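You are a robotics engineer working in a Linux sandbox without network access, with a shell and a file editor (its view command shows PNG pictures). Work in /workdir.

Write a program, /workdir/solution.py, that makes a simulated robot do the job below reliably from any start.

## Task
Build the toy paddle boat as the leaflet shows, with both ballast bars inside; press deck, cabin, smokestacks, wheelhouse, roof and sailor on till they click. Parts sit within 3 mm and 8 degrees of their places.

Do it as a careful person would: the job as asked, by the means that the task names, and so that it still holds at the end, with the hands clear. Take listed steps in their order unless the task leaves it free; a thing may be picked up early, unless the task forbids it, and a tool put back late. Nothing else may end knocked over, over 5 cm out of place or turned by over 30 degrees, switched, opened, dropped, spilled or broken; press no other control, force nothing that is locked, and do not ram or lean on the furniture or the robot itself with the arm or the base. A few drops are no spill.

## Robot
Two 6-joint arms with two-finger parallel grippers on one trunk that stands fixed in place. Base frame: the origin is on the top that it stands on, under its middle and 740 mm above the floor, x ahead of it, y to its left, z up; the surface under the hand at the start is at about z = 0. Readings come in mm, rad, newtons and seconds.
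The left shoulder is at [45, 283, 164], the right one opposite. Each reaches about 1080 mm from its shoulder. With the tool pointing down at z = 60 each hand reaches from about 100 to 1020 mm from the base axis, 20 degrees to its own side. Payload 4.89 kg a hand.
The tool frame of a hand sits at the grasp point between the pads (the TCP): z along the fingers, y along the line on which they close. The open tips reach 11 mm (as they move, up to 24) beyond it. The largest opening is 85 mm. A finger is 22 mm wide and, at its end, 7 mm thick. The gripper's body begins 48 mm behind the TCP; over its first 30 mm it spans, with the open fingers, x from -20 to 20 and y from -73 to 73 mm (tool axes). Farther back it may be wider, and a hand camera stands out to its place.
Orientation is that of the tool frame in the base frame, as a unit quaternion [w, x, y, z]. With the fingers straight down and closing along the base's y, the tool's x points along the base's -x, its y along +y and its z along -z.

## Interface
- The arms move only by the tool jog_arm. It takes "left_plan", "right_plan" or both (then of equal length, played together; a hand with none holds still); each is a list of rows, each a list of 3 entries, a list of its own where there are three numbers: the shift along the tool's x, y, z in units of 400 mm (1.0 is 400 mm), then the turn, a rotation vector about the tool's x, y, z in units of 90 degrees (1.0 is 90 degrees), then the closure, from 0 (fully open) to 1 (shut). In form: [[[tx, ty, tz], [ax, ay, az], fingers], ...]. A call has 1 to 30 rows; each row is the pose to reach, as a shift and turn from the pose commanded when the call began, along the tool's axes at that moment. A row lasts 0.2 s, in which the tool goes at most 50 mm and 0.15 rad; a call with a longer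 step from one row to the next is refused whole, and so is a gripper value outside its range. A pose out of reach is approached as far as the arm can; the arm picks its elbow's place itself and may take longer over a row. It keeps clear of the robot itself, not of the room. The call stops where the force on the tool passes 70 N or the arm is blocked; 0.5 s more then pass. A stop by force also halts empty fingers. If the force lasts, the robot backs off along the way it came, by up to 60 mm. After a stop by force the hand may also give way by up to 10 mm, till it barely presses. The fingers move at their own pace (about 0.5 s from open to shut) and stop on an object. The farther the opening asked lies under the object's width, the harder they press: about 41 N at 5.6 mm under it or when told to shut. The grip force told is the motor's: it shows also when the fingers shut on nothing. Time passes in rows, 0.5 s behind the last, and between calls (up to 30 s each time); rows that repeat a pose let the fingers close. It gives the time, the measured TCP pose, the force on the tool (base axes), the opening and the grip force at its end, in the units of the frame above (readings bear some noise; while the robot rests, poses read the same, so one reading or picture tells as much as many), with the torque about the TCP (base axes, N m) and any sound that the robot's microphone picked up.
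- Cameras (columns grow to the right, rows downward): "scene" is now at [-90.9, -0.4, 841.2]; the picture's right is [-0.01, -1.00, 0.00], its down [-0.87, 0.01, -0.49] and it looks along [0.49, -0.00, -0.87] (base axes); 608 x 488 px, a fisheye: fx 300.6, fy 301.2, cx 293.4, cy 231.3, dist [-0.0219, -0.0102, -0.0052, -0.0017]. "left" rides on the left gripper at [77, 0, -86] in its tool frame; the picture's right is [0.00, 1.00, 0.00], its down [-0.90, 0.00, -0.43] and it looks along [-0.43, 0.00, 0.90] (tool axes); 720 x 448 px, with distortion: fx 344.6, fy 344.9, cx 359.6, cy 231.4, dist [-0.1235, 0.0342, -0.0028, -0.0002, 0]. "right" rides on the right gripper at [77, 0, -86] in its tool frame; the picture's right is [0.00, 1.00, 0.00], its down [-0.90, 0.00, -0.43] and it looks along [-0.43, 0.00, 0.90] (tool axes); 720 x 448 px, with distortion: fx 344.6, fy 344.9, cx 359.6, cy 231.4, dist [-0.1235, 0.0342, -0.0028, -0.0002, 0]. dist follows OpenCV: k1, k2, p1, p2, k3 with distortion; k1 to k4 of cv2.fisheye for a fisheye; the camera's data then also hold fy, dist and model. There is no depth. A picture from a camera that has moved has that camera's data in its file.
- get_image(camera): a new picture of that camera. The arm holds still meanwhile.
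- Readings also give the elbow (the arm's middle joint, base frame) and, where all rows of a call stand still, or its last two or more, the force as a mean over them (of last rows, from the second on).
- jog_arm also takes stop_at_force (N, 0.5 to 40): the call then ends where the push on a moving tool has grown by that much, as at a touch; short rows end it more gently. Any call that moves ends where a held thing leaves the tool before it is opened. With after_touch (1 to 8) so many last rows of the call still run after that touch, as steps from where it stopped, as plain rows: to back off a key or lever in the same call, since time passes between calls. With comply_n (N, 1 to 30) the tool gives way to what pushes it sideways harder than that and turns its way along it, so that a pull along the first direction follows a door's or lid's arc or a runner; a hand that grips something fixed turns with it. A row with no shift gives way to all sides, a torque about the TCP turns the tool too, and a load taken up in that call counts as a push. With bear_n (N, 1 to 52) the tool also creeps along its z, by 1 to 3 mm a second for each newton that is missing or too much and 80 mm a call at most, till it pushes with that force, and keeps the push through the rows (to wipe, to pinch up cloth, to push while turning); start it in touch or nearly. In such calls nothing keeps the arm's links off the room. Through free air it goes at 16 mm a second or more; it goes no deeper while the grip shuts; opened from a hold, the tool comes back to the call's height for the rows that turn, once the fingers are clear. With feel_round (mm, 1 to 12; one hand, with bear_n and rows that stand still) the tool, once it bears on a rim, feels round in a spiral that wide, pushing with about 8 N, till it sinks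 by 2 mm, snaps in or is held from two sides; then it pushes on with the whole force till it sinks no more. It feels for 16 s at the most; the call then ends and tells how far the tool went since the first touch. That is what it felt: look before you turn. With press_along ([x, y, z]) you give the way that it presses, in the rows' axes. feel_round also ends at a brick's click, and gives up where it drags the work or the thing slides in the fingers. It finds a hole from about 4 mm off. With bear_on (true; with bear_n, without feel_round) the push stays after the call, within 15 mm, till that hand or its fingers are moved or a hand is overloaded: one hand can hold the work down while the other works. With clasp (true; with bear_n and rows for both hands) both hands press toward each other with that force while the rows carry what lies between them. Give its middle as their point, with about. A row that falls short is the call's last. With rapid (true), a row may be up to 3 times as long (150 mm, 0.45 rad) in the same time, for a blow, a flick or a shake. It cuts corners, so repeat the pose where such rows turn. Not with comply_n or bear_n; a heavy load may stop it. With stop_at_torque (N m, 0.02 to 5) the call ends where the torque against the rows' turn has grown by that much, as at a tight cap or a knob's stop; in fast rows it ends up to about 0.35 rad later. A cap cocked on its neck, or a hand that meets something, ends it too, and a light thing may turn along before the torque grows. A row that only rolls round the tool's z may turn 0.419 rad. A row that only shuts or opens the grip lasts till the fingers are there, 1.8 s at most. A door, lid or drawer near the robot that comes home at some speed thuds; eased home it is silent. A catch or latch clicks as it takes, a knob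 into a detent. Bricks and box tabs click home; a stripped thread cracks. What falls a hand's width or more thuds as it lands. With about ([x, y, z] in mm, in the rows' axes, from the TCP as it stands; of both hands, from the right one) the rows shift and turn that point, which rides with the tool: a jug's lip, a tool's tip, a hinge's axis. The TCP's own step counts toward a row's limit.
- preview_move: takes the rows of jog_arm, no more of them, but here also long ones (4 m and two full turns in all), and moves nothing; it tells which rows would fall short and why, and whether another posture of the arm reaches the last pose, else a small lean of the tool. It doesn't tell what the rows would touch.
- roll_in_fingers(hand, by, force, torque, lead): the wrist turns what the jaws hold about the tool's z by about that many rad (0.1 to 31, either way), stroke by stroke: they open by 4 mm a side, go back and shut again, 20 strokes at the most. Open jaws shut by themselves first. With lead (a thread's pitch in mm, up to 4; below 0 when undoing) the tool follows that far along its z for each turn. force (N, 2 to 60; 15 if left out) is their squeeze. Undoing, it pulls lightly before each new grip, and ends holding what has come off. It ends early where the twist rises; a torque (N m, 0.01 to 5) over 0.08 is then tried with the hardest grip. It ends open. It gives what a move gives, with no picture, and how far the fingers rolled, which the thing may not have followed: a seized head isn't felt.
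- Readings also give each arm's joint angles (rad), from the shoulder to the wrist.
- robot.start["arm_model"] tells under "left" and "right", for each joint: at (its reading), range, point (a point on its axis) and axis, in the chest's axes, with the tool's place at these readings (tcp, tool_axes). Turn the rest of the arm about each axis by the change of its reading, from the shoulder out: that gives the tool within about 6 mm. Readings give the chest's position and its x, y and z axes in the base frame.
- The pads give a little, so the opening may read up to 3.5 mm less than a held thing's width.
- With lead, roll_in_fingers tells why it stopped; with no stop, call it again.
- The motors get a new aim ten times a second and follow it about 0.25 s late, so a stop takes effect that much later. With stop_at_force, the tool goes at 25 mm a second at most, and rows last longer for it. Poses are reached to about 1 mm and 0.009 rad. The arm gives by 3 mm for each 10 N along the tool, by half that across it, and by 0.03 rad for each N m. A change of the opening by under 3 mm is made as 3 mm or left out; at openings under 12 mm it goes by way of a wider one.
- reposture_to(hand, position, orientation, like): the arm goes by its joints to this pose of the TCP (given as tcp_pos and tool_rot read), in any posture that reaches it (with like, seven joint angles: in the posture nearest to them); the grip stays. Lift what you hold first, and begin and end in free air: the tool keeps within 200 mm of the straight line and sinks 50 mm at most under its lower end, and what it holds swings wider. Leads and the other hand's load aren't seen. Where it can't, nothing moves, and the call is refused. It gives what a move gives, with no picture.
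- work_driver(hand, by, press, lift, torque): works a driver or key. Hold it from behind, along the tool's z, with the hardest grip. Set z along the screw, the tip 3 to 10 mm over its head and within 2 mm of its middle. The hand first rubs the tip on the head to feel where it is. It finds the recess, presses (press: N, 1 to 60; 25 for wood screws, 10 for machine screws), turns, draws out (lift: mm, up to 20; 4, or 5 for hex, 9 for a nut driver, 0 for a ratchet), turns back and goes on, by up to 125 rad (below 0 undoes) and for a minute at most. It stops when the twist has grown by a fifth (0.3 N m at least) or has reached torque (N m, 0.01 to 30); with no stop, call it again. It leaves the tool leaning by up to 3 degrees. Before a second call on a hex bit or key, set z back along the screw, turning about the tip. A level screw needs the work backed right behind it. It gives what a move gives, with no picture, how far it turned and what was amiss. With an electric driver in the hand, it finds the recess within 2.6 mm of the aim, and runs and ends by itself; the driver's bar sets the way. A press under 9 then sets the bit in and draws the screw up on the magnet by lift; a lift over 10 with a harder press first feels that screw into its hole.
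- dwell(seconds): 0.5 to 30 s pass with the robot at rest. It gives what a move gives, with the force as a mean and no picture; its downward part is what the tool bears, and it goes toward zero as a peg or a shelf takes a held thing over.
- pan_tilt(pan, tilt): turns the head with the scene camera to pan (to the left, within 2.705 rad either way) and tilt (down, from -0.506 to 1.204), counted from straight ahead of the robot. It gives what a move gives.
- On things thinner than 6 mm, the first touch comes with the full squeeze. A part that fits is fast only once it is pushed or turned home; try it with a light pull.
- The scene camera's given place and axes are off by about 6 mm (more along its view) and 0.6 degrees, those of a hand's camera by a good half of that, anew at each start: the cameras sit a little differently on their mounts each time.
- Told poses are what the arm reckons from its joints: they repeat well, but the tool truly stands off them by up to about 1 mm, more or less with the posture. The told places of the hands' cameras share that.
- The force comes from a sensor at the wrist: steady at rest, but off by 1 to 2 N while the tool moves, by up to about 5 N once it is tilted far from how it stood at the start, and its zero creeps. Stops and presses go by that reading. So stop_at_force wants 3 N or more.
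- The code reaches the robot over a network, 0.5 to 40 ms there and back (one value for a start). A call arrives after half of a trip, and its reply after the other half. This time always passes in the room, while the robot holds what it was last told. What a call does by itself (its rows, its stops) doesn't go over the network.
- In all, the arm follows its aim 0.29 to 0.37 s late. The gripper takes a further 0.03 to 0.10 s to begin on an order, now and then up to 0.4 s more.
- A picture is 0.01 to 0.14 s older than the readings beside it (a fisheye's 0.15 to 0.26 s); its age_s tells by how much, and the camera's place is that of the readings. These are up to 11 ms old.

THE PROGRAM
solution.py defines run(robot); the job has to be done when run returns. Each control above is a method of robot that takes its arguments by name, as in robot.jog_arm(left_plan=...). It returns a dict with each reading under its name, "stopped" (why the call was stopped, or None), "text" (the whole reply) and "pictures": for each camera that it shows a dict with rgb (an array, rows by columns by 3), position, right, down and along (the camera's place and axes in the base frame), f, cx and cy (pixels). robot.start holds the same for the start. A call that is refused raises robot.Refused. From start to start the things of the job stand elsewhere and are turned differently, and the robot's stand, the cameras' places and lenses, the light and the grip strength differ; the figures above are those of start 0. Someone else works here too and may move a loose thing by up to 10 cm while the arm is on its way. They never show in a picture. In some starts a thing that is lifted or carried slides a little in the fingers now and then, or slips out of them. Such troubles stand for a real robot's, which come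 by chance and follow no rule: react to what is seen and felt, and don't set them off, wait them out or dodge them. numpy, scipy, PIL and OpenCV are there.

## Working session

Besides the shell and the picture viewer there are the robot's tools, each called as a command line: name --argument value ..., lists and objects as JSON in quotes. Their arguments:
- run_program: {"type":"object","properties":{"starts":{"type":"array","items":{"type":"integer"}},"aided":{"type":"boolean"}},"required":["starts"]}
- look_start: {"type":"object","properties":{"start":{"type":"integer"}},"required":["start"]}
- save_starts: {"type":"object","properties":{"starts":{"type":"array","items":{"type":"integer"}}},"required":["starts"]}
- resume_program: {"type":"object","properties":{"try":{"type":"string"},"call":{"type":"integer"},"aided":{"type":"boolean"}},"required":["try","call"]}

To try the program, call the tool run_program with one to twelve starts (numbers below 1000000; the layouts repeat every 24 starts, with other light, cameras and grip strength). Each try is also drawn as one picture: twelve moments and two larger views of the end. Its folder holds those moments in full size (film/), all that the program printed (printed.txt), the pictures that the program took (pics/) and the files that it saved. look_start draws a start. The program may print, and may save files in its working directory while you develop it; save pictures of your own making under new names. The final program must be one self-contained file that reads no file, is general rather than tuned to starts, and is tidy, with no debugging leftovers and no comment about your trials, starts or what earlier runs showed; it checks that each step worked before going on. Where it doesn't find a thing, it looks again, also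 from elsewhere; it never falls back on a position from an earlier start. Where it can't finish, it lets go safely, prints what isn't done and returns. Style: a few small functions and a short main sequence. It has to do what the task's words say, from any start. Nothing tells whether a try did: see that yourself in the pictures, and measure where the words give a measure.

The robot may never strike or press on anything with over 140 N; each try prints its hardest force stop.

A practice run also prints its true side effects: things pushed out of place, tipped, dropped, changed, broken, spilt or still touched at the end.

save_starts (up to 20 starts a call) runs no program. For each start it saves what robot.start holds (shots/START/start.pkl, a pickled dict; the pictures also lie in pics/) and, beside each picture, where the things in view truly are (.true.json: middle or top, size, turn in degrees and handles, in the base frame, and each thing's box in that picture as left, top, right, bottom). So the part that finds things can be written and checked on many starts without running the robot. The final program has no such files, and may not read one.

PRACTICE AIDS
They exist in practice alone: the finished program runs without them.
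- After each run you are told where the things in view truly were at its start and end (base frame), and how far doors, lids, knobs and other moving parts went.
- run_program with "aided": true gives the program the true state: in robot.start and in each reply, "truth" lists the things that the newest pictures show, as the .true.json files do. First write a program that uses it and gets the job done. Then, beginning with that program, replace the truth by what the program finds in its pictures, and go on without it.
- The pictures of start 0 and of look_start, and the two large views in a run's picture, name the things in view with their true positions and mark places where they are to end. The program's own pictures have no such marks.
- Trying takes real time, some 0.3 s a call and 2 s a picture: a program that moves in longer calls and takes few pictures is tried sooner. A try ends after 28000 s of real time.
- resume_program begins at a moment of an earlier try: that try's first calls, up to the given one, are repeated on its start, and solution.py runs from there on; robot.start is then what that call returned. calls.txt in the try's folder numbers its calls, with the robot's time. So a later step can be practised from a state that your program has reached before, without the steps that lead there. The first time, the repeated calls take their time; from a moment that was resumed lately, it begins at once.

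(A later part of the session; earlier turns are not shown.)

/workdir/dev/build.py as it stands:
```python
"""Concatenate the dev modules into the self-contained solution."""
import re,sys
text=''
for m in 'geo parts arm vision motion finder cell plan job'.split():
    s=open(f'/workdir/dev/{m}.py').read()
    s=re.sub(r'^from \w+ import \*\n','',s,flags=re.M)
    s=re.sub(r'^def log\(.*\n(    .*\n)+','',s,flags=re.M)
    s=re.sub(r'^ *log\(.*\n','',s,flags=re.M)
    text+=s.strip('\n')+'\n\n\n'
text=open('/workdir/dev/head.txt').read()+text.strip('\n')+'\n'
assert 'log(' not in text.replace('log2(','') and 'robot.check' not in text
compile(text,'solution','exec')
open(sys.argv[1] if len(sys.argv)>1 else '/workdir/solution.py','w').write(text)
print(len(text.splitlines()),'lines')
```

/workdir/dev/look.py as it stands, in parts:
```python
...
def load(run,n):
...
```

```bash
cd /workdir; dev/sum 25 | sed -E 's/<[a-z ]+ slipped out of the fingers>//g'; dev/lg 25:7 | grep -B5 "did not get" | cut -c1-130; cd dev; python - <<'E'
import pickle,glob
last=None
for f in sorted(glob.glob('/workdir/runs/025_start7/v_*.pkl')):
    p=pickle.load(open(f,'rb')); T={t['name']:t['centre'] for t in p['truth'] or []}
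    c=(T.get('toy sailor'),T.get('boat mast'))
    if c[0] and c[0]!=last: print(f[-7:-4],p['call'],c); last=c[0]
    if c[0]: seen=f[-7:-4],p['call']
print(seen)
E
./lg 25:7 | grep -E "DROP|heard: thud" | cut -c1-150
```

```text
1: DROP:ballast bar  -0.2 2.9 FELT:True DROP:paddle wheel  -0.2 DROP:deck  tumble tumble 1.5 DROP:cabin  0.1 1.5 DROP:smokestack  -0.0 0.8 1.5 1.6 1.5 -0.3 DROP:sailor  0.0 -0.1 DROP:mast  -0.0 

18: DROP:ballast bar  shoved ballast bar [20.33 -8.42 0. ] shoved ballast bar [20.33 -8.42 0. ] shoved ballast bar [20.33 -8.42 0. ] shoved ballast bar [22. 0. 0.] -0.0 DROP:ballast bar  0.3 DROP:paddle wheel  0.1 1.5 DROP:cabin  1.9 DROP:smokestack  tumble 1.2 DROP:smokestack  0.4 0.7 DROP:wheelhouse  0.1 8.1 FELT:True 1.6 0.5 DROP:sailor  -0.0 DROP:mast  12.7 FELT:False 

28: DROP:ballast bar  0.0 DROP:ballast bar  -0.1 0.3 DROP:paddle wheel  1.5 1.4 DROP:smokestack  1.1 DROP:smokestack  1.2 DROP:wheelhouse  1.2 DROP:roof  -0.1 1.8 0.1 -0.0 DROP:mast  -1.1 

7: -0.3 <fingers did not get the ballast bar>  -0.4 DROP:paddle wheel  0.1 1.3 DROP:cabin  0.0 1.3 0.8 DROP:smokestack   1.4 1.3 DROP:roof  0.2 1.9 0.8 <sailor is not to be found> <sailor is not to be found> <sailor is not to be found> <sailor is not to be found> <sailor is not to be found> <sailor is not to be found> <sailor is not to be found> <sailor is not to be found> <sailor is not to be found> <sailor is not to be found> 

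#89 seated 0 0.89
#89 examine ballast bar 0.89 ERR [-0.8 -0.2 -0. ] seat None
#89 plan ballast bar 11.6 11.6 11
#92 P24 hover ballast bar [0.82 0.99 1. ] [-0.12 -0.12 0.03] ERR [-0.9 -0.3 0. ]
#95 closed [-0.1 -0.21 -0.46] 5.2
#96 SETBACK the fingers did not get the ballast bar
001 7 ([480.0, -52.0, 18.0], [438.0, -35.0, 42.0])
021 84 ([478.0, -52.0, 18.0], [438.0, -35.0, 42.0])
123 563 ([254.0, -996.0, -731.0], [438.0, -36.0, 42.0])
('183', 805)
#179 DROP paddle wheel [ 234.26 -122.77 89.27]
#276 DROP cabin [426.84 49.23 97.46]
#424 DROP smokestack [361.73 37.27 143.98]
#557 DROP roof [374.85 69.85 130.71]
 #559 [1616s] jog_arm r3 t=1198 [360.1 59.1 155.4] F=[ 1.1 0.3 -0.4] w=31.5 g=0.1 heard: thud
 #560 [1618s] jog_arm r3 t=1199 [360.1 59.3 176. ] F=[ 1.3 0.3 -1. ] w=31.5 g=0.1 heard: thud
```

```bash
cd /workdir && python dev/build.py && wc -l solution.py && sed -n 1,200p solution.py
```

```text
1739 lines
1739 solution.py
"""Build the toy paddle boat.

Every part has a small solid model. The hand cameras are calibrated on the hull, and the parts are found by fitting
the models' edges to their pictures. One part after the other is then picked up, put in its place, looked at and
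pressed till it clicks. After a setback the part is looked for again and the step is repeated.
"""
import copy
import itertools
from functools import cache, cached_property

import cv2
import numpy as np
from numpy.linalg import inv
from scipy.optimize import least_squares
from scipy.spatial import cKDTree
from scipy.spatial.transform import Rotation

# ---------------------------------------------------------------- geometry
# Lengths are in mm; poses are 4 x 4 matrices.

X, Y, Z = np.eye(3)


def pose(position=(0, 0, 0), rotation=np.eye(3)):
    matrix = np.eye(4)
    matrix[:3, :3], matrix[:3, 3] = rotation, position
    return matrix


def shift(x=0.0, y=0.0, z=0.0):
    return pose((x, y, z))


def turn(axis, degrees):
    return pose(rotation=cv2.Rodrigues(np.radians(degrees) * np.asarray(axis, float))[0])


def twist(step):
    """The pose for a shift (mm) and a rotation vector (rad)."""
    return pose(step[:3], cv2.Rodrigues(np.array(step[3:], float))[0])


def untwist(matrix):
    return np.r_[matrix[:3, 3], Rotation.from_matrix(matrix[:3, :3]).as_rotvec()]


def apply(matrix, points):
    return np.asarray(points, float) @ matrix[:3, :3].T + matrix[:3, 3]


def norm(vectors):
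    return np.linalg.norm(vectors, axis=-1)


def unit(vectors):
    return vectors / (norm(vectors)[..., None] + 1e-12)


def angle(a, b):
    return np.degrees(np.arccos(np.clip(unit(a) @ unit(b), -1, 1)))


def heading(matrix):
    return np.degrees(np.arctan2(matrix[1, 0], matrix[0, 0]))


def first(option):
    return option[0]


def cheapest(bounds, rate):
    """The least of the (cost, option) pairs rate(k), whose costs are at least bounds[k]."""
    best = np.inf, None
    for k in np.argsort(bounds):
        if bounds[k] >= best[0]:
            break
        best = min(best, rate(k), key=first)
    return best


def circle(radius, x=0.0, y=0.0, corners=24):
    a = np.arange(corners) * 2 * np.pi / corners
    return np.c_[x + radius * np.cos(a), y + radius * np.sin(a)]


def rectangle(half_x, half_y, x=0.0, y=0.0, radius=0.0):
    arc = np.radians([0, 22.5, 45, 67.5, 90] if radius else [0])
    return np.vstack([np.c_[x + sx * (half_x - radius) + radius * np.cos(arc + k * np.pi / 2),
                            y + sy * (half_y - radius) + radius * np.sin(arc + k * np.pi / 2)]
                      for k, (sx, sy) in enumerate([(1, 1), (-1, 1), (-1, -1), (1, -1)])])


def loft(colour, *levels, at=np.eye(4)):
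    """A solid skinned over (outline, height[, colour from here on]) levels."""
    rings, colours = [], []
    for outline, height, *paint in levels:
        colour = paint[0] if paint else colour
        rings.append(apply(at, np.c_[outline, np.full(len(outline), height)]))
        colours.append(colour)
    return np.array(rings), colours


def prism(colour, outline, bottom, top, at=np.eye(4)):
    return loft(colour, (outline, bottom), (outline, top), at=at)


def lathe(colour, *profile, x=0.0, y=0.0, at=np.eye(4)):
    return loft(colour, *[(circle(r, x, y), *rest) for r, *rest in profile], at=at)


class Shape:
    """Triangles, edges and surface points of a set of lofts. Of a `shiny` one, pictures only show the top reliably."""

    def __init__(self, *lofts, shiny=False):
        self.shiny = shiny
        triangles, paints, edges, sides, colours = [], [], [], [], []
        for rings, paint in lofts:
            ahead = np.roll(rings, -1, 1)
            up = unit(np.cross(rings[0], ahead[0]).sum(0))
            walls = unit(np.cross(ahead[1:] - rings[:-1], rings[1:] - ahead[:-1]))
            faces = np.concatenate([walls[:1] * 0 - up, walls, walls[:1] * 0 + up])
            tint = [COLOURS.index(c) for c in paint[:1] + paint]
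            count = rings.shape[1]
            for k in range(len(rings)):
                edges.append(np.stack([rings[k], ahead[k]], 1))
                sides.append(np.stack([faces[k], faces[k + 1]], 1))
                colours += [tint[k:k + 2]] * count
            for k in range(len(walls)):
                edges.append(np.stack([rings[k], rings[k + 1]], 1))
                sides.append(np.stack([walls[k], np.roll(walls[k], 1, 0)], 1))
                colours += [[tint[k + 1]] * 2] * count
                triangles += [np.stack([rings[k], ahead[k], ahead[k + 1]], 1),
                              np.stack([rings[k], ahead[k + 1], rings[k + 1]], 1)]
                paints += [tint[k + 1]] * 2 * count
            for cap, colour in ((rings[0][::-1], tint[0]), (rings[-1], tint[-1])):
                triangles.append(np.stack([cap[2:] * 0 + cap[0], cap[1:-1], cap[2:]], 1))
                paints += [colour] * (count - 2)
        self.triangles, self.paints = np.vstack(triangles), np.array(paints)
        self.edges, self.sides, self.colours = np.vstack(edges), np.vstack(sides), np.array(colours)
        self.corners = np.vstack([rings.reshape(-1, 3) for rings, _ in lofts])
        self.centre = (self.corners.min(0) + self.corners.max(0)) / 2
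        self.middle = (lofts[0][0].min((0, 1)) + lofts[0][0].max((0, 1))) / 2
        self.radius = norm(self.corners - self.centre).max()
        self.painted = self.colours[:, 0] != self.colours[:, 1]
        self.creased = (self.sides[:, 0] * self.sides[:, 1]).sum(1) < 0.8
        self.edge_of, self.edge_points = self.sample_edges(spacing=1.2 + self.radius / 40)

    @cached_property
    def skin(self):
        return self.surface(spacing=1 + self.radius / 20)

    @cached_property
    def beacon(self):
        """The most telling colour and the middle of where it is."""
        points, _, colours = self.skin
        colour = (np.bincount(colours, minlength=len(COLOURS)) * np.where(np.arange(len(COLOURS)) < 5, 10, 1)).argmax()
        return colour, points[colours == colour].mean(0)

    @cached_property
    def cloud(self):
        """Points that stand for the shape as an obstacle, without the plate of the board."""
        points, _, colours = self.surface(spacing=3.5)
        rims = self.edge_points[(self.creased & (self.colours[:, 0] != COLOURS.index("board")))[self.edge_of]]
        return np.vstack([points[colours != COLOURS.index("board")], rims])

    def sample_edges(self, spacing):
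        lengths = norm(self.edges[:, 1] - self.edges[:, 0])
        counts = np.maximum(1, np.round(lengths / spacing)).astype(int)
        along = np.concatenate([(np.arange(n) + 0.5) / n for n in counts])[:, None]
        edge_of = np.repeat(np.arange(len(counts)), counts)
        return edge_of, self.edges[edge_of, 0] * (1 - along) + self.edges[edge_of, 1] * along

    def surface(self, spacing):
        """Points about `spacing` apart on the surface, with their normals and colours."""
        a, b, c = self.triangles.transpose(1, 0, 2)
        normals = np.cross(b - a, c - a)
        share = np.cumsum(norm(normals)) / 2 / spacing ** 2
        steps = np.arange(int(share[-1])) + 0.5
        which = np.searchsorted(share, steps)
        u, v = np.sqrt(steps * 0.7548777 % 1)[:, None], (steps * 0.5698403 % 1)[:, None]
        points = a[which] * (1 - u) + b[which] * u * (1 - v) + c[which] * u * v
        return points, unit(normals[which]), self.paints[which]


COLOURS = ["red", "yellow", "orange", "green", "blue", "white", "black", "steel", "mirror", "wood", "board"]


# ---------------------------------------------------------------- the toy, its board and the leaflet
# The boat's x runs to the bow. A part's z runs up from its foot, or along the bar and the wheel's axle.

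BOARD_TOP = 9.0
LYING = turn(X, 90)


def boat_outline(inset=0.0):
    half = np.array([(91.8, 3), (85, 10.2), (67, 24.4), (42, 35.4), (12, 39.9), (-84, 39.9), (-89.8, 34)])
    outline = np.vstack([half, half[::-1] * [1, -1]])
    ahead = unit(np.roll(outline, -1, 0) - outline) @ [[0, 1], [-1, 0]]
    behind = np.roll(ahead, 1, 0)
    return outline + inset * (ahead + behind) / (1 + (ahead * behind).sum(1))[:, None]
```

```bash
cd /workdir && sed -n 200,620p solution.py
```

```text
    return outline + inset * (ahead + behind) / (1 + (ahead * behind).sum(1))[:, None]


def pocket(x):
    outer, inner = rectangle(23.4, 10.4, x), rectangle(21.2, 8.2, x)
    return loft("red", (outer, 4), (outer, 6.8), (inner, 6.8), (inner, 4.1))


def fork(y):
    profiles = ([(-134.4, 12.6), (-125.4, 12.6), (-125.4, 28.7), (-128.2, 31.7), (-134.4, 31.7)],
                [(-125.4, 12.6), (-118, 12.6), (-118, 21), (-125.4, 21)],
                [(-118, 12.6), (-89.8, 12.6), (-89.8, 31.7), (-115.2, 31.7), (-118, 28.7)])
    return [prism("red", profile, y - 2.9, y + 2.9, at=LYING) for profile in profiles]


def cap(colour, outer, height, socket, depth):
    """A rounded block with a square-cornered socket in its underside."""
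    outer, socket = rectangle(*outer[:2], radius=outer[2]), rectangle(*socket, radius=0.1)
    return loft(colour, (socket, depth), (socket, 0), (outer, 0), (outer, height))


def stud(colour, radius, foot, top, x, y=0.0):
    return lathe(colour, (radius, foot), (radius, top - 1), (radius - 1, top), x=x, y=y)


HULL = Shape(loft("red", (boat_outline(), 0), (boat_outline(), 31.6), (boat_outline(2.7), 31.6), (boat_outline(2.7), 4)),
             pocket(-50), pocket(10), *fork(25.5), *fork(-25.5))
BEVELLED = np.array([(7, 6.5), (6.5, 7), (-6.5, 7), (-7, 6.5), (-7, -6.5), (-6.5, -7), (6.5, -7), (7, -6.5)])
BAR_LEVELS = (BEVELLED * 0.93, -20), (BEVELLED, -19.5), (BEVELLED, 19.5), (BEVELLED * 0.93, 20)
BAR, TILTED_BAR = Shape(loft("steel", *BAR_LEVELS), shiny=True), Shape(loft("mirror", *BAR_LEVELS))
WHEEL = Shape(lathe("yellow", (3, -31), (3, -20), (18.8, -20), (18.8, -17), (3, -17),
                    (3, 17), (18.8, 17), (18.8, 20), (3, 20), (3, 31)))
DECK = Shape(prism("yellow", boat_outline(3.3), 0, 5.1), prism("yellow", boat_outline(), 5.1, 8.7),
             prism("yellow", rectangle(27.7, 14.6, -26), 8.7, 21.1),
             stud("yellow", 3.85, 8.7, 15.7, -77), stud("yellow", 4.8, 8.7, 21.6, 30),
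             lathe("yellow", (7.8, 8.7), (7.8, 24.9), (5.8, 24.9), (4.3, 23.4), (4.3, 9), x=60))
CABIN = Shape(cap("white", (37, 23, 3), 27.7, (28.2, 15.1), 13), prism("white", rectangle(8.6, 8.6, 19), 27.7, 35),
              stud("white", 4.3, 27.7, 35.7, -22, 11.5), stud("white", 4.3, 27.7, 35.7, -22, -11.5))
STACK = Shape(lathe("red", (5, 8), (5.8, 0), (7.9, 0), (7.9, 31, "black"), (7.9, 39.4), (7.5, 39.8, "red"), (5.7, 39.8, "black")))
WHEELHOUSE = Shape(cap("blue", (16.9, 16.9, 3), 24.7, (9, 9), 8), prism("blue", rectangle(6.6, 6.6), 24.7, 30.4))
ROOF = Shape(cap("green", (20, 20, 5), 9.4, (6.9, 6.9), 6))
RING = Shape(lathe("orange", (7.3, 0), (12.6, 0), (14.1, 1.6), (14.7, 4.5), (14.1, 7.4), (12.6, 9),
                   (7.3, 9), (5.8, 7.5), (5.8, 1.5), (7.3, 0.01)))
SAILOR = Shape(lathe("blue", (8.3, 0), (8.3, 18.9), (4.3, 22, "wood"), (6.5, 24.2), (6.5, 31.9, "white"),
                     (7.7, 32), (7.7, 36), (6.2, 37)))
MAST = Shape(lathe("white", (4, 0), (4, 50.9, "green"), (7.4, 51), (7.4, 63), (4.5, 66)))

BOARD_SIZE = np.array([335.0, 140.0])
BOARD = Shape(prism("board", rectangle(*BOARD_SIZE, radius=10), -BOARD_TOP, 0),
              *[prism("wood", rectangle(10, 4, x, y), 0, 5) for x in (-25, 41) for y in (-5, 85)],
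              *[prism("wood", rectangle(3, 23, x, -60), 0, 4) for x in (-254, -286)],
              prism("white", rectangle(49.5, 6.8, -272.5, -127.2), 0, 0.3),
              lathe("wood", (11, 0), (11, 16), (5, 16), (5, 1), x=45, y=-85))
HULL_ON_BOARD = shift(43.3, 40)
LEAFLET = Shape(prism("white", rectangle(210, 152, y=152), -1, 1, at=shift(y=-96) @ turn(X, 59.65)),
                prism("white", rectangle(210, 96.5), 0, 3))


def floor(board, points, overhang=0):
    """The height of the board or the table under points."""
    return BOARD_TOP * (abs(apply(inv(board.pose), points)[..., :2]) < BOARD_SIZE + overhang).all(-1)


class Thing:
    def __init__(self, name, shape, pose=None):
        self.name, self.shape, self.pose, self.fallen = name, shape, pose, False

    def centre(self):
        return apply(self.pose, self.shape.centre)


class Part(Thing):
    """A loose part.

    seats:   its possible places in the hull's frame
    order:   how many turns about its z leave it looking the same; `reversible` if it may be turned end over end
    pinches: (frame on the line between the finger tips, closing along the frame's y; width) for each way to hold it
    entry:   how far above its seat it first meets the boat when it is off the mark
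    button:  where to press it, if it clicks
    drop:    how far above its seat it is let go, if the boat would tip under the hand there
    """

    def __init__(self, name, shape, seats, order, pinches, entry, button=None, drop=0, reversible=False, lying=False):
        super().__init__(name, shape)
        self.seats, self.order, self.pinches, self.entry, self.button, self.drop = seats, order, pinches, entry, button, drop
        flips = [np.eye(4)] + [pose(shape.centre) @ turn(Y, 180) @ pose(-shape.centre)] * reversible
        self.likenesses = np.array([flip @ turn(Z, 360 * k / order) for flip in flips for k in range(order)])
        self.reversible, self.seat, self.presses, self.clicked = reversible, None, 0, False
        self.rests = []
        for rest in [LYING] * lying + [turn(axis, degrees) for axis in (X, Y) for degrees in (0, 90, -90, 180)]:
            if all((self.likenesses[:, :3, :3] @ known[2, :3] @ rest[2, :3]).max() < 0.9 for known in self.rests):
                self.rests.append(pose(-apply(rest, shape.beacon[1]) * (1, 1, 0) - apply(rest, shape.corners).min(0) * Z) @ rest)


ROUND = 24


def kit():
    """The parts in the leaflet's order."""
    pockets = [shift(x, 0, 11) @ turn(Y, 90) for x in (-50, 10)]
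    bar_pinches = [(shift(), 14), (shift(z=8), 14), (LYING, 40), (LYING @ shift(x=5), 40)]
    wheel_pinches = [(LYING @ shift(z=7), 40), (LYING @ shift(z=12), 40), (shift(z=18.5), 37.6), (shift(z=30), 6)]
    deck_pinches = [(shift(-12, 0, 13), 29.2), (shift(-30, 0, 13), 29.2), (shift(-26, 0, 13) @ turn(Z, 90), 55.4)]
    stack_pinches = [(shift(z=22), 15.8), (shift(z=28), 15.8), (shift(z=19.9) @ LYING, 39.8)]
    sailor_pinches = [(shift(z=10), 16.6), (shift(z=15), 16.6), (shift(z=18.5) @ LYING, 37)]
    mast_pinches = [(shift(z=54), 14.8), (shift(z=38), 8), (shift(z=12), 8)]
    funnels = [shift(-48, y, 64) for y in (11.5, -11.5)]
    return [
        *[Part("ballast bar", BAR, pockets, 4, bar_pinches, 3, reversible=True, lying=True) for _ in pockets],
        Part("paddle wheel", WHEEL, [shift(-121.7, 0, 24) @ LYING], ROUND, wheel_pinches, 8, drop=5, reversible=True, lying=True),
        Part("deck", DECK, [shift(z=27)], 1, deck_pinches, 5, button=(-12, 0, 21.1)),
        Part("cabin", CABIN, [shift(-26, 0, 36)], 1, [(shift(z=13), 46), (shift(z=13) @ turn(Z, 90), 74)], 12, button=(-4, 0, 27.7)),
        *[Part("smokestack", STACK, funnels, ROUND, stack_pinches, 8, button=(0, 0, 39.8), lying=True) for _ in funnels],
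        Part("wheelhouse", WHEELHOUSE, [shift(-7, 0, 64)], 4, [(shift(z=12), 33.8)], 7, button=(0, 0, 30.4)),
        Part("roof", ROOF, [shift(-7, 0, 89)], 4, [(shift(z=4), 40)], 6, button=(0, 0, 9.4)),
        Part("life ring", RING, [shift(30, 0, 36)], ROUND, [(shift(z=3.8), 29.4)], 12, reversible=True),
        Part("sailor", SAILOR, [shift(-77, 0, 36)], ROUND, sailor_pinches, 7, button=(0, 0, 37), lying=True),
        Part("mast", MAST, [shift(60, 0, 36)], ROUND, mast_pinches, 16)]


# ---------------------------------------------------------------- the arms

UPPER_ARM, FOREARM, WRIST, HAND, SIDESTEP = 425.0, 392.0, 100.0, 242.0, 134.0
FULL_OPENING = 85.0
DOWN = pose(rotation=np.diag([-1.0, 1.0, -1.0]))


def tip_depth(opening):
    """How far the finger tips reach beyond the TCP."""
    return np.sqrt(57.0 ** 2 - (opening / 2 - 5) ** 2) - 32.4


def gripper_boxes(opening, closed_to=None):
    """Boxes (low corner, high corner) round the hand, swept between two openings."""
    inner = opening if closed_to is None else closed_to
    near, far, tip, back = inner / 2, opening / 2, tip_depth(inner), tip_depth(opening)
    finger = np.array([[(-11, near, back - 38), (11, far + 7, tip)],
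                       [(-8, near, back - 42), (8, far + 13, tip - 6)],
                       [(-15, near, back - 62), (15, far + 34, tip - 41)],
                       [(-20, near / 2 + 6, -70), (20, far + 14, tip - 56)],
                       [(-15, 40, -98), (15, 66 + opening / 9, tip - 58 - (85 - opening) / 4)]])
    mirrored = finger.copy()
    mirrored[:, :, 1] = -finger[:, ::-1, 1]
    body = [[(-20, -42, -100), (20, 42, -47)], [(-39, -39, -200), (39, 39, -97)],
            [(-57, -23, -124), (-29, 23, -79)], [(38, -23, -128), (103, 23, -79)]]
    return np.concatenate([finger, mirrored, body])


def box_distance(points, boxes):
    points = np.ascontiguousarray(points.T[:, None], np.float32)
    low, high = np.float32(boxes.transpose(1, 2, 0)[..., None])
    return np.sqrt((np.maximum(np.maximum(low - points, points - high), 0) ** 2).sum(0).min(0))


def beads(start, end, count):
    return [start + (end - start) * f for f in np.linspace(0, 1, count)]


def sphere_gap(centres, radii, others, other_radii):
    a, b = np.float32(centres), np.float32(others).swapaxes(-1, -2)
    apart = np.sqrt(abs((a * a).sum(-1, keepdims=True) - 2 * a @ b + (b * b).sum(-2, keepdims=True)))
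    return ((apart - np.float32(other_radii)).min(-1) - radii).min(-1)


class Kinematics:
    """One six-joint arm in its elbow-up posture. All methods take rows of joint angles or poses."""

    RADII = np.repeat([63.0, 61, 54, 57, 41, 42, 42, 40, 30, 26, 22], [3, 4, 11, 4, 11, 5, 4, 5, 2, 4, 2])
    ROOT, MIDDLE, TOOL = slice(0, 18), slice(18, 33), slice(38, None)

    def __init__(self, side, base, limits):
        self.side, self.base, self.limits = side, np.array(base, float), np.array(limits)

    def frames(self, q):
        q = np.atleast_2d(q).T[:, :, None]
        forward = np.cos(q[0]) * X - self.side * np.sin(q[0]) * Y
        inward = -self.side * np.cross(Z, forward)
        elbow = self.base + UPPER_ARM * (np.sin(q[1]) * forward + np.cos(q[1]) * Z)
        wrist = elbow + FOREARM * (np.sin(q[1] + q[2]) * forward + np.cos(q[1] + q[2]) * Z)
        link = np.cos(q[1] + q[2] - q[3]) * forward - np.sin(q[1] + q[2] - q[3]) * Z
        z = np.cos(q[4]) * inward + self.side * np.sin(q[4]) * np.cross(link, inward)
        x = -np.cos(q[5]) * link + self.side * np.sin(q[5]) * np.cross(z, link)
        tool = np.tile(np.eye(4), (len(z), 1, 1))
        tool[:, :3] = np.stack([x, np.cross(z, x), z, wrist + SIDESTEP * inward + WRIST * link + HAND * z], 2)
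        return inward, elbow, wrist, link, tool

    def tool(self, q):
        return self.frames(q)[-1]

    def joints(self, tools, roll=None):
        """Joint angles for tool poses, or for their places and z axes with the wrist at `roll`; NaN if out of reach."""
        tools = np.reshape(tools, (-1, 4, 4))
        x, z = tools[:, :3, 0], tools[:, :3, 2]
        centre = tools[:, :3, 3] - HAND * z - self.base
        with np.errstate(invalid="ignore"):
            bearing = np.arctan2(centre[:, 1], centre[:, 0]) + self.side * np.arcsin(SIDESTEP / norm(centre[:, :2]))
            forward = np.cos(bearing)[:, None] * X + np.sin(bearing)[:, None] * Y
            across = np.cross(Z, forward)
            link = unit(np.cross(z, across))
            out, up = ((centre - WRIST * link) * forward).sum(1), (centre - WRIST * link)[:, 2]
            elbow = np.arccos((out ** 2 + up ** 2 - UPPER_ARM ** 2 - FOREARM ** 2) / (2 * UPPER_ARM * FOREARM))
            lean = np.arctan2(out, up) - np.arctan2(FOREARM * np.sin(elbow), UPPER_ARM + FOREARM * np.cos(elbow))
            pitch = lean + elbow + np.arctan2(link[:, 2], (link * forward).sum(1))
            swing = np.arccos(np.clip(-self.side * (z * across).sum(1), -1, 1))
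            if roll is None:
                roll = np.arctan2(self.side * (x * np.cross(z, link)).sum(1), -(x * link).sum(1))
            q = np.c_[-self.side * bearing, lean, elbow, pitch, swing, roll + 0 * swing]
            q[~(self.room(q) > 0)] = np.nan
        return q

    def room(self, q):
        """Distance (rad) to the nearest joint limit or straightened joint."""
        spare = np.minimum(q - self.limits[:, 0], self.limits[:, 1] - q).min(-1) - 0.03
        return np.minimum(spare, np.minimum(q[..., 2] - 0.2, 1.2 - abs(q[..., 4] - np.pi / 2)))

    def spheres(self, q):
        """Centres of the spheres (see RADII) that cover the arm down to the knuckles."""
        inward, elbow, wrist, link, tool = self.frames(q)
        base, (x, y, z, tcp) = self.base + 0 * elbow, tool[:, :3].transpose(2, 0, 1)
        centre = tcp - HAND * z
        chain = (beads(base - 100 * Z, base + 20 * Z, 3) + beads(base + 38 * inward, base + 158 * inward, 4)
                 + beads(base + 138 * inward, elbow + 138 * inward, 11) + beads(elbow + 20 * inward, elbow + 150 * inward, 4)
                 + beads(elbow + 7 * inward, wrist + 7 * inward, 11) + beads(wrist - 13 * inward, wrist + 127 * inward, 5)
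                 + beads(centre - 120 * link, centre, 4) + beads(centre - 22 * z, tcp - 100 * z, 5)
                 + [tcp - 100 * z + 82 * x, tcp - 100 * z - 40 * x]
                 + [tcp - d * z + s * y for d in (75, 45) for s in (-50, 50)] + beads(tcp - 60 * z, tcp - 25 * z, 2))
        return np.stack(chain, 1)

    def self_gap(self, spheres):
        return np.minimum(*(sphere_gap(spheres[:, a], self.RADII[a], spheres[:, b], self.RADII[b])
                            for a, b in ((self.ROOT, slice(33, None)), (self.MIDDLE, self.TOOL))))


def leaflet_gap(leaflet, points):
    """Distance to the leaning sheet, the props behind it and its base plate."""
    x, y, z = np.moveaxis(apply(inv(leaflet), points), -1, 0)
    ahead, up = -0.863 * (y + 96) + 0.505 * z, 0.505 * (y + 96) + 0.863 * z
    sheet = [abs(x) - 210, abs(ahead) - 2, up - 306]
    props = [abs(x) - 150, ahead, 0.97 * (y - 97) + 0.24 * z]
    plate = [abs(x) - 210, abs(y) - 97, z - 3]
    return np.min([norm(np.maximum(np.stack(faces, -1), 0)) for faces in (sheet, props, plate)], 0)


POLE = np.array([15 * Z, 65 * Z, *beads(108 * Z + 55 * X, 108 * Z - 90 * X, 6), *beads(130 * Z, 850 * Z - 110 * X, 19)])
POLE_RADII = np.repeat([58.0, 45, 40, 80], [1, 1, 24, 1])


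# ---------------------------------------------------------------- pictures

BOARD_COLOUR = np.array([112.0, 126.0, 123.0])
HUES = {"red": (0, 13), "yellow": (53, 11), "orange": (26, 10), "green": (128, 28), "blue": (222, 20), "wood": (28, 14)}


def ramp(values, low, high):
    return np.clip((values - low) / (high - low), 0, 1)


def camera_pose(picture):
    left, _, right = np.linalg.svd(np.array([picture["right"], picture["down"], picture["along"]]).T)
    return pose(picture["position"], left @ right)


class View:
    """A picture; `nominal` is the camera's pose as the robot reckons it and `mount` its true offset from that."""

    def __init__(self, picture, nominal, mount=np.eye(4), hand=np.empty((0, 3, 3))):
        self.nominal, self.pose, self.hand = nominal, nominal @ mount, hand
        self.focal, self.middle = np.array([picture["f"], picture["fy"]]), np.array([picture["cx"], picture["cy"]])
        self.lens, self.fisheye = picture["dist"], picture["model"] == "fisheye"
        self.image = cv2.GaussianBlur(np.float32(picture["rgb"]), (0, 0), 0.6)
        self.tint(BOARD_COLOUR)

    def project(self, points):
        local = apply(inv(self.pose), points)
        flat = local[..., :2] / np.maximum(local[..., 2:], 1)
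        square = (flat ** 2).sum(-1, keepdims=True) + 1e-12
        if self.fisheye:
            theta = np.arctan(np.sqrt(square))
            flat = flat / np.sqrt(square) * theta * np.polyval([*self.lens[::-1], 1], theta ** 2)
        else:
            k1, k2, p1, p2, k3 = self.lens
            radial = np.polyval([k3, k2, k1, 1], np.minimum(square, 2.5))
            flat = flat * (radial + 2 * (flat @ [p2, p1])[..., None]) + square * [p2, p1]
        return flat * self.focal + self.middle

    def inside(self, pixels):
        return ((pixels > 4) & (pixels < np.array(self.image.shape[1::-1]) - 5)).all(-1)

    def unobstructed(self, pixels):
        """In the picture and clear of the open fingers."""
        across, down = np.moveaxis((pixels - self.middle) / self.focal, -1, 0)
        return self.inside(pixels) & (self.fisheye | (down < 0.1) | ((abs(across) < 0.26) & (down < 0.49)))

    def balance(self, board):
        """Take the board's colour for the measure of light and colour cast."""
        pixels = self.project(apply(board.pose, grid(*BOARD_SIZE, 10)))
        seen = sample(self.image, pixels[self.unobstructed(pixels)])
        seen = seen[np.ptp(seen, axis=1) < 0.3 * seen.max(1)]
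        if len(seen) > 10:
            self.tint(np.median(seen, 0))

    def tint(self, board_colour):
        """Rate how much each pixel looks like each of COLOURS."""
        gain = BOARD_COLOUR / board_colour
        balanced = np.where(self.image.min(2, keepdims=True) > 245, gain.mean(), gain) * self.image
        hue, saturation, value = cv2.split(cv2.cvtColor(np.float32(balanced), cv2.COLOR_RGB2HSV))
        rates = {name: ramp(abs((hue - centre + 180) % 360 - 180), width + 6, width)
                 * ramp(saturation, 0.15, 0.35) * ramp(value, 15, 35) for name, (centre, width) in HUES.items()}
        rates["orange"] *= ramp(saturation, 0.36, 0.6) / 2 + ramp(value, 70, 130) / 2
        rates["board"] = ramp(balanced @ [-0.5, 1, -0.5] / (balanced.sum(2) + 1), 0.006, 0.018)
        grey = ramp(saturation, 0.33, 0.18)
        rates["white"] = grey * np.maximum(ramp(value, 145, 185), (1 - rates["board"]) * ramp(value, 80, 120))
        rates["black"] = ramp(value, 90, 60)
        rates["steel"] = grey * np.maximum(1 - rates["board"], 0.3 + 0.7 * ramp(value, 145, 170))
        rates["mirror"] = 0.6 + 0.4 * rates["steel"]
        self.rates = np.stack([rates[name] for name in COLOURS]).astype(np.float32)

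    def rate(self, colours, pixels):
        whole = np.clip(np.rint(pixels), 0, np.array(self.image.shape[1::-1]) - 1).astype(int)
        return self.rates[colours, whole[..., 1], whole[..., 0]]


def grid(half_x, half_y, spacing):
    x, y = np.meshgrid(np.arange(-half_x, half_x + 0.1, spacing), np.arange(-half_y, half_y + 0.1, spacing))
    return np.stack([x, y, 0 * x], -1)


def sample(image, pixels):
    flat = np.resize(np.float32(pixels), (np.size(pixels) // 2048 + 1, 1024, 2))
    values = cv2.remap(image, flat, None, cv2.INTER_CUBIC, borderMode=cv2.BORDER_REPLICATE)
    return values.reshape(-1, 3)[:np.size(pixels) // 2].reshape(*np.shape(pixels)[:-1], 3)


def contrast(difference):
    """The size of a colour difference, in which a mere change of brightness counts half."""
    return norm(difference - 0.5 * difference.mean(-1, keepdims=True))


# ---------------------------------------------------------------- fitting shapes to pictures

def hidden(eye, points, triangles):
    a, b, c = np.float32(triangles - eye).transpose(1, 0, 2)
    normals = np.cross(b - a, c - a)
    depth = (normals * a).sum(1)
    a, b, c, normals, depth = (values[depth < 0] for values in (a, b, c, normals, depth))
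    rays = np.float32(points - eye - 0.8 * unit(points - eye))
    within = (rays @ np.cross(a, b).T < 0) & (rays @ np.cross(b, c).T < 0) & (rays @ np.cross(c, a).T < 0)
    return (within & (rays @ normals.T < depth)).any(1)


def in_sight(view, thing, points, scenery):
    """Which of a thing's points neither the hand, the thing itself nor the scenery hides."""
    eye = view.pose[:3, 3]
    triangles = [view.hand, apply(thing.pose, thing.shape.triangles)]
    for other in scenery:
        if other is not thing and other.pose is not None:
            cones = sum(np.degrees(np.arcsin(min(1, t.shape.radius / norm(t.centre() - eye)))) for t in (thing, other))
            if angle(thing.centre() - eye, other.centre() - eye) < cones:
                triangles.append(apply(other.pose, other.shape.triangles))
    return view.inside(view.project(points)) & ~hidden(eye, points, np.vstack(triangles))


def skyward(poses):
    """Upward in the frames of the poses, scaled so that its product with the normal of a box's upper faces is over 1."""
    return poses[..., 2, :3] / (0.85 * abs(poses[..., 2, :3]).max(-1, keepdims=True))


def trace(view, thing, scenery, reach):
    """Match a thing's visible edges to the picture's, up to `reach` pixels away.

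    Gives the edge points, how far each lies from its match (px), how that changes with the point's place,
    how strong the match is and whether the point is on the outline.
    """
    shape = thing.shape
    facing = ((apply(inv(thing.pose), view.pose[:3, 3]) - shape.edges[:, :1]) * shape.sides).sum(2) > 0
    outline = (facing[:, 0] != facing[:, 1]) | (facing.all(1) & shape.painted)
    visible = outline | (facing.all(1) & shape.creased)
    if shape.shiny:
        outline = visible = (facing & (shape.sides @ skyward(thing.pose) > 1)).any(1)
    index = np.flatnonzero(visible[shape.edge_of])
    index = index[in_sight(view, thing, apply(thing.pose, shape.edge_points[index]), scenery)]
    points, ends = apply(thing.pose, shape.edge_points[index]), apply(thing.pose, shape.edges[shape.edge_of[index]])
    pixels = view.project(points)
    gradient = (view.project(points[:, None] + 0.01 * np.eye(3)) - pixels[:, None]) / 0.01
    along = unit(np.einsum("ni,nij->nj", ends[:, 1] - ends[:, 0], gradient))
    across = along @ [[0, 1], [-1, 0]]
    steps = np.arange(-reach - 1, reach + 1.01, 0.25)
    profile = sum(sample(view.image, (pixels + k * along)[:, None] + steps[:, None] * across[:, None]) for k in (-1, 0, 1)) / 3
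    slope = contrast(profile[:, 4:] - profile[:, :-4])
    before, peak, after, steps = slope[:, :-2], slope[:, 1:-1], slope[:, 2:], steps[3:-3]
    height = peak * ((peak >= after) & (peak > before))
    best = np.arange(len(index)), np.argmax(height * np.exp(-0.5 * (steps / reach) ** 2), 1)
    misses = steps[best[1]] + np.clip((before - after)[best] / (8 * (before - 2 * peak + after)[best] - 1e-6), -0.125, 0.125)
    return points, misses, np.einsum("nij,nj->ni", gradient, across), ramp(height[best], 3, 18), outline[shape.edge_of[index]]


def fit(things, views, scenery, spread, reaches=(5, 4, 3, 2, 1.5, 1.5), frame=None):
    """Move things as one till their edges match the views; `spread` (mm, rad) is what to expect in `frame`."""
    frame = pose(things[0].centre()) if frame is None else frame
    relative = [inv(frame) @ thing.pose for thing in things]
    stiffness, correction = 1 / np.square(spread), np.zeros(6)
    for reach in reaches:
        normal, pull, moved = np.diag(stiffness), -stiffness * correction, frame @ twist(correction)
        for view in views:
            points, misses, gradients, strength, outline = map(np.concatenate, zip(*(
                trace(view, thing, scenery, reach) for thing in things)))
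            weights = strength * np.where(outline, 1, 0.5) / (1 + (misses / (0.3 * reach)) ** 2)
            weights *= min(1, 60 / (weights.sum() + 1)) / 0.35 ** 2
            rows = np.c_[gradients @ frame[:3, :3], np.cross(points - moved[:3, 3], gradients) @ frame[:3, :3]]
            normal += rows.T @ (rows * weights[:, None])
            pull += rows.T @ (weights * misses)
        correction += np.linalg.solve(normal, pull)
        for thing, offset in zip(things, relative):
            thing.pose = frame @ twist(correction) @ offset


def edges_found(thing, view, scenery):
    """How many of a thing's edge points a view bears out, and how many it should show."""
    _, misses, _, strength, outline = trace(view, thing, scenery, 2)
    weights = np.where(outline, 1, 0.5)
    return weights @ (strength * ramp(abs(misses), 1.6, 0.6)), weights.sum()
```

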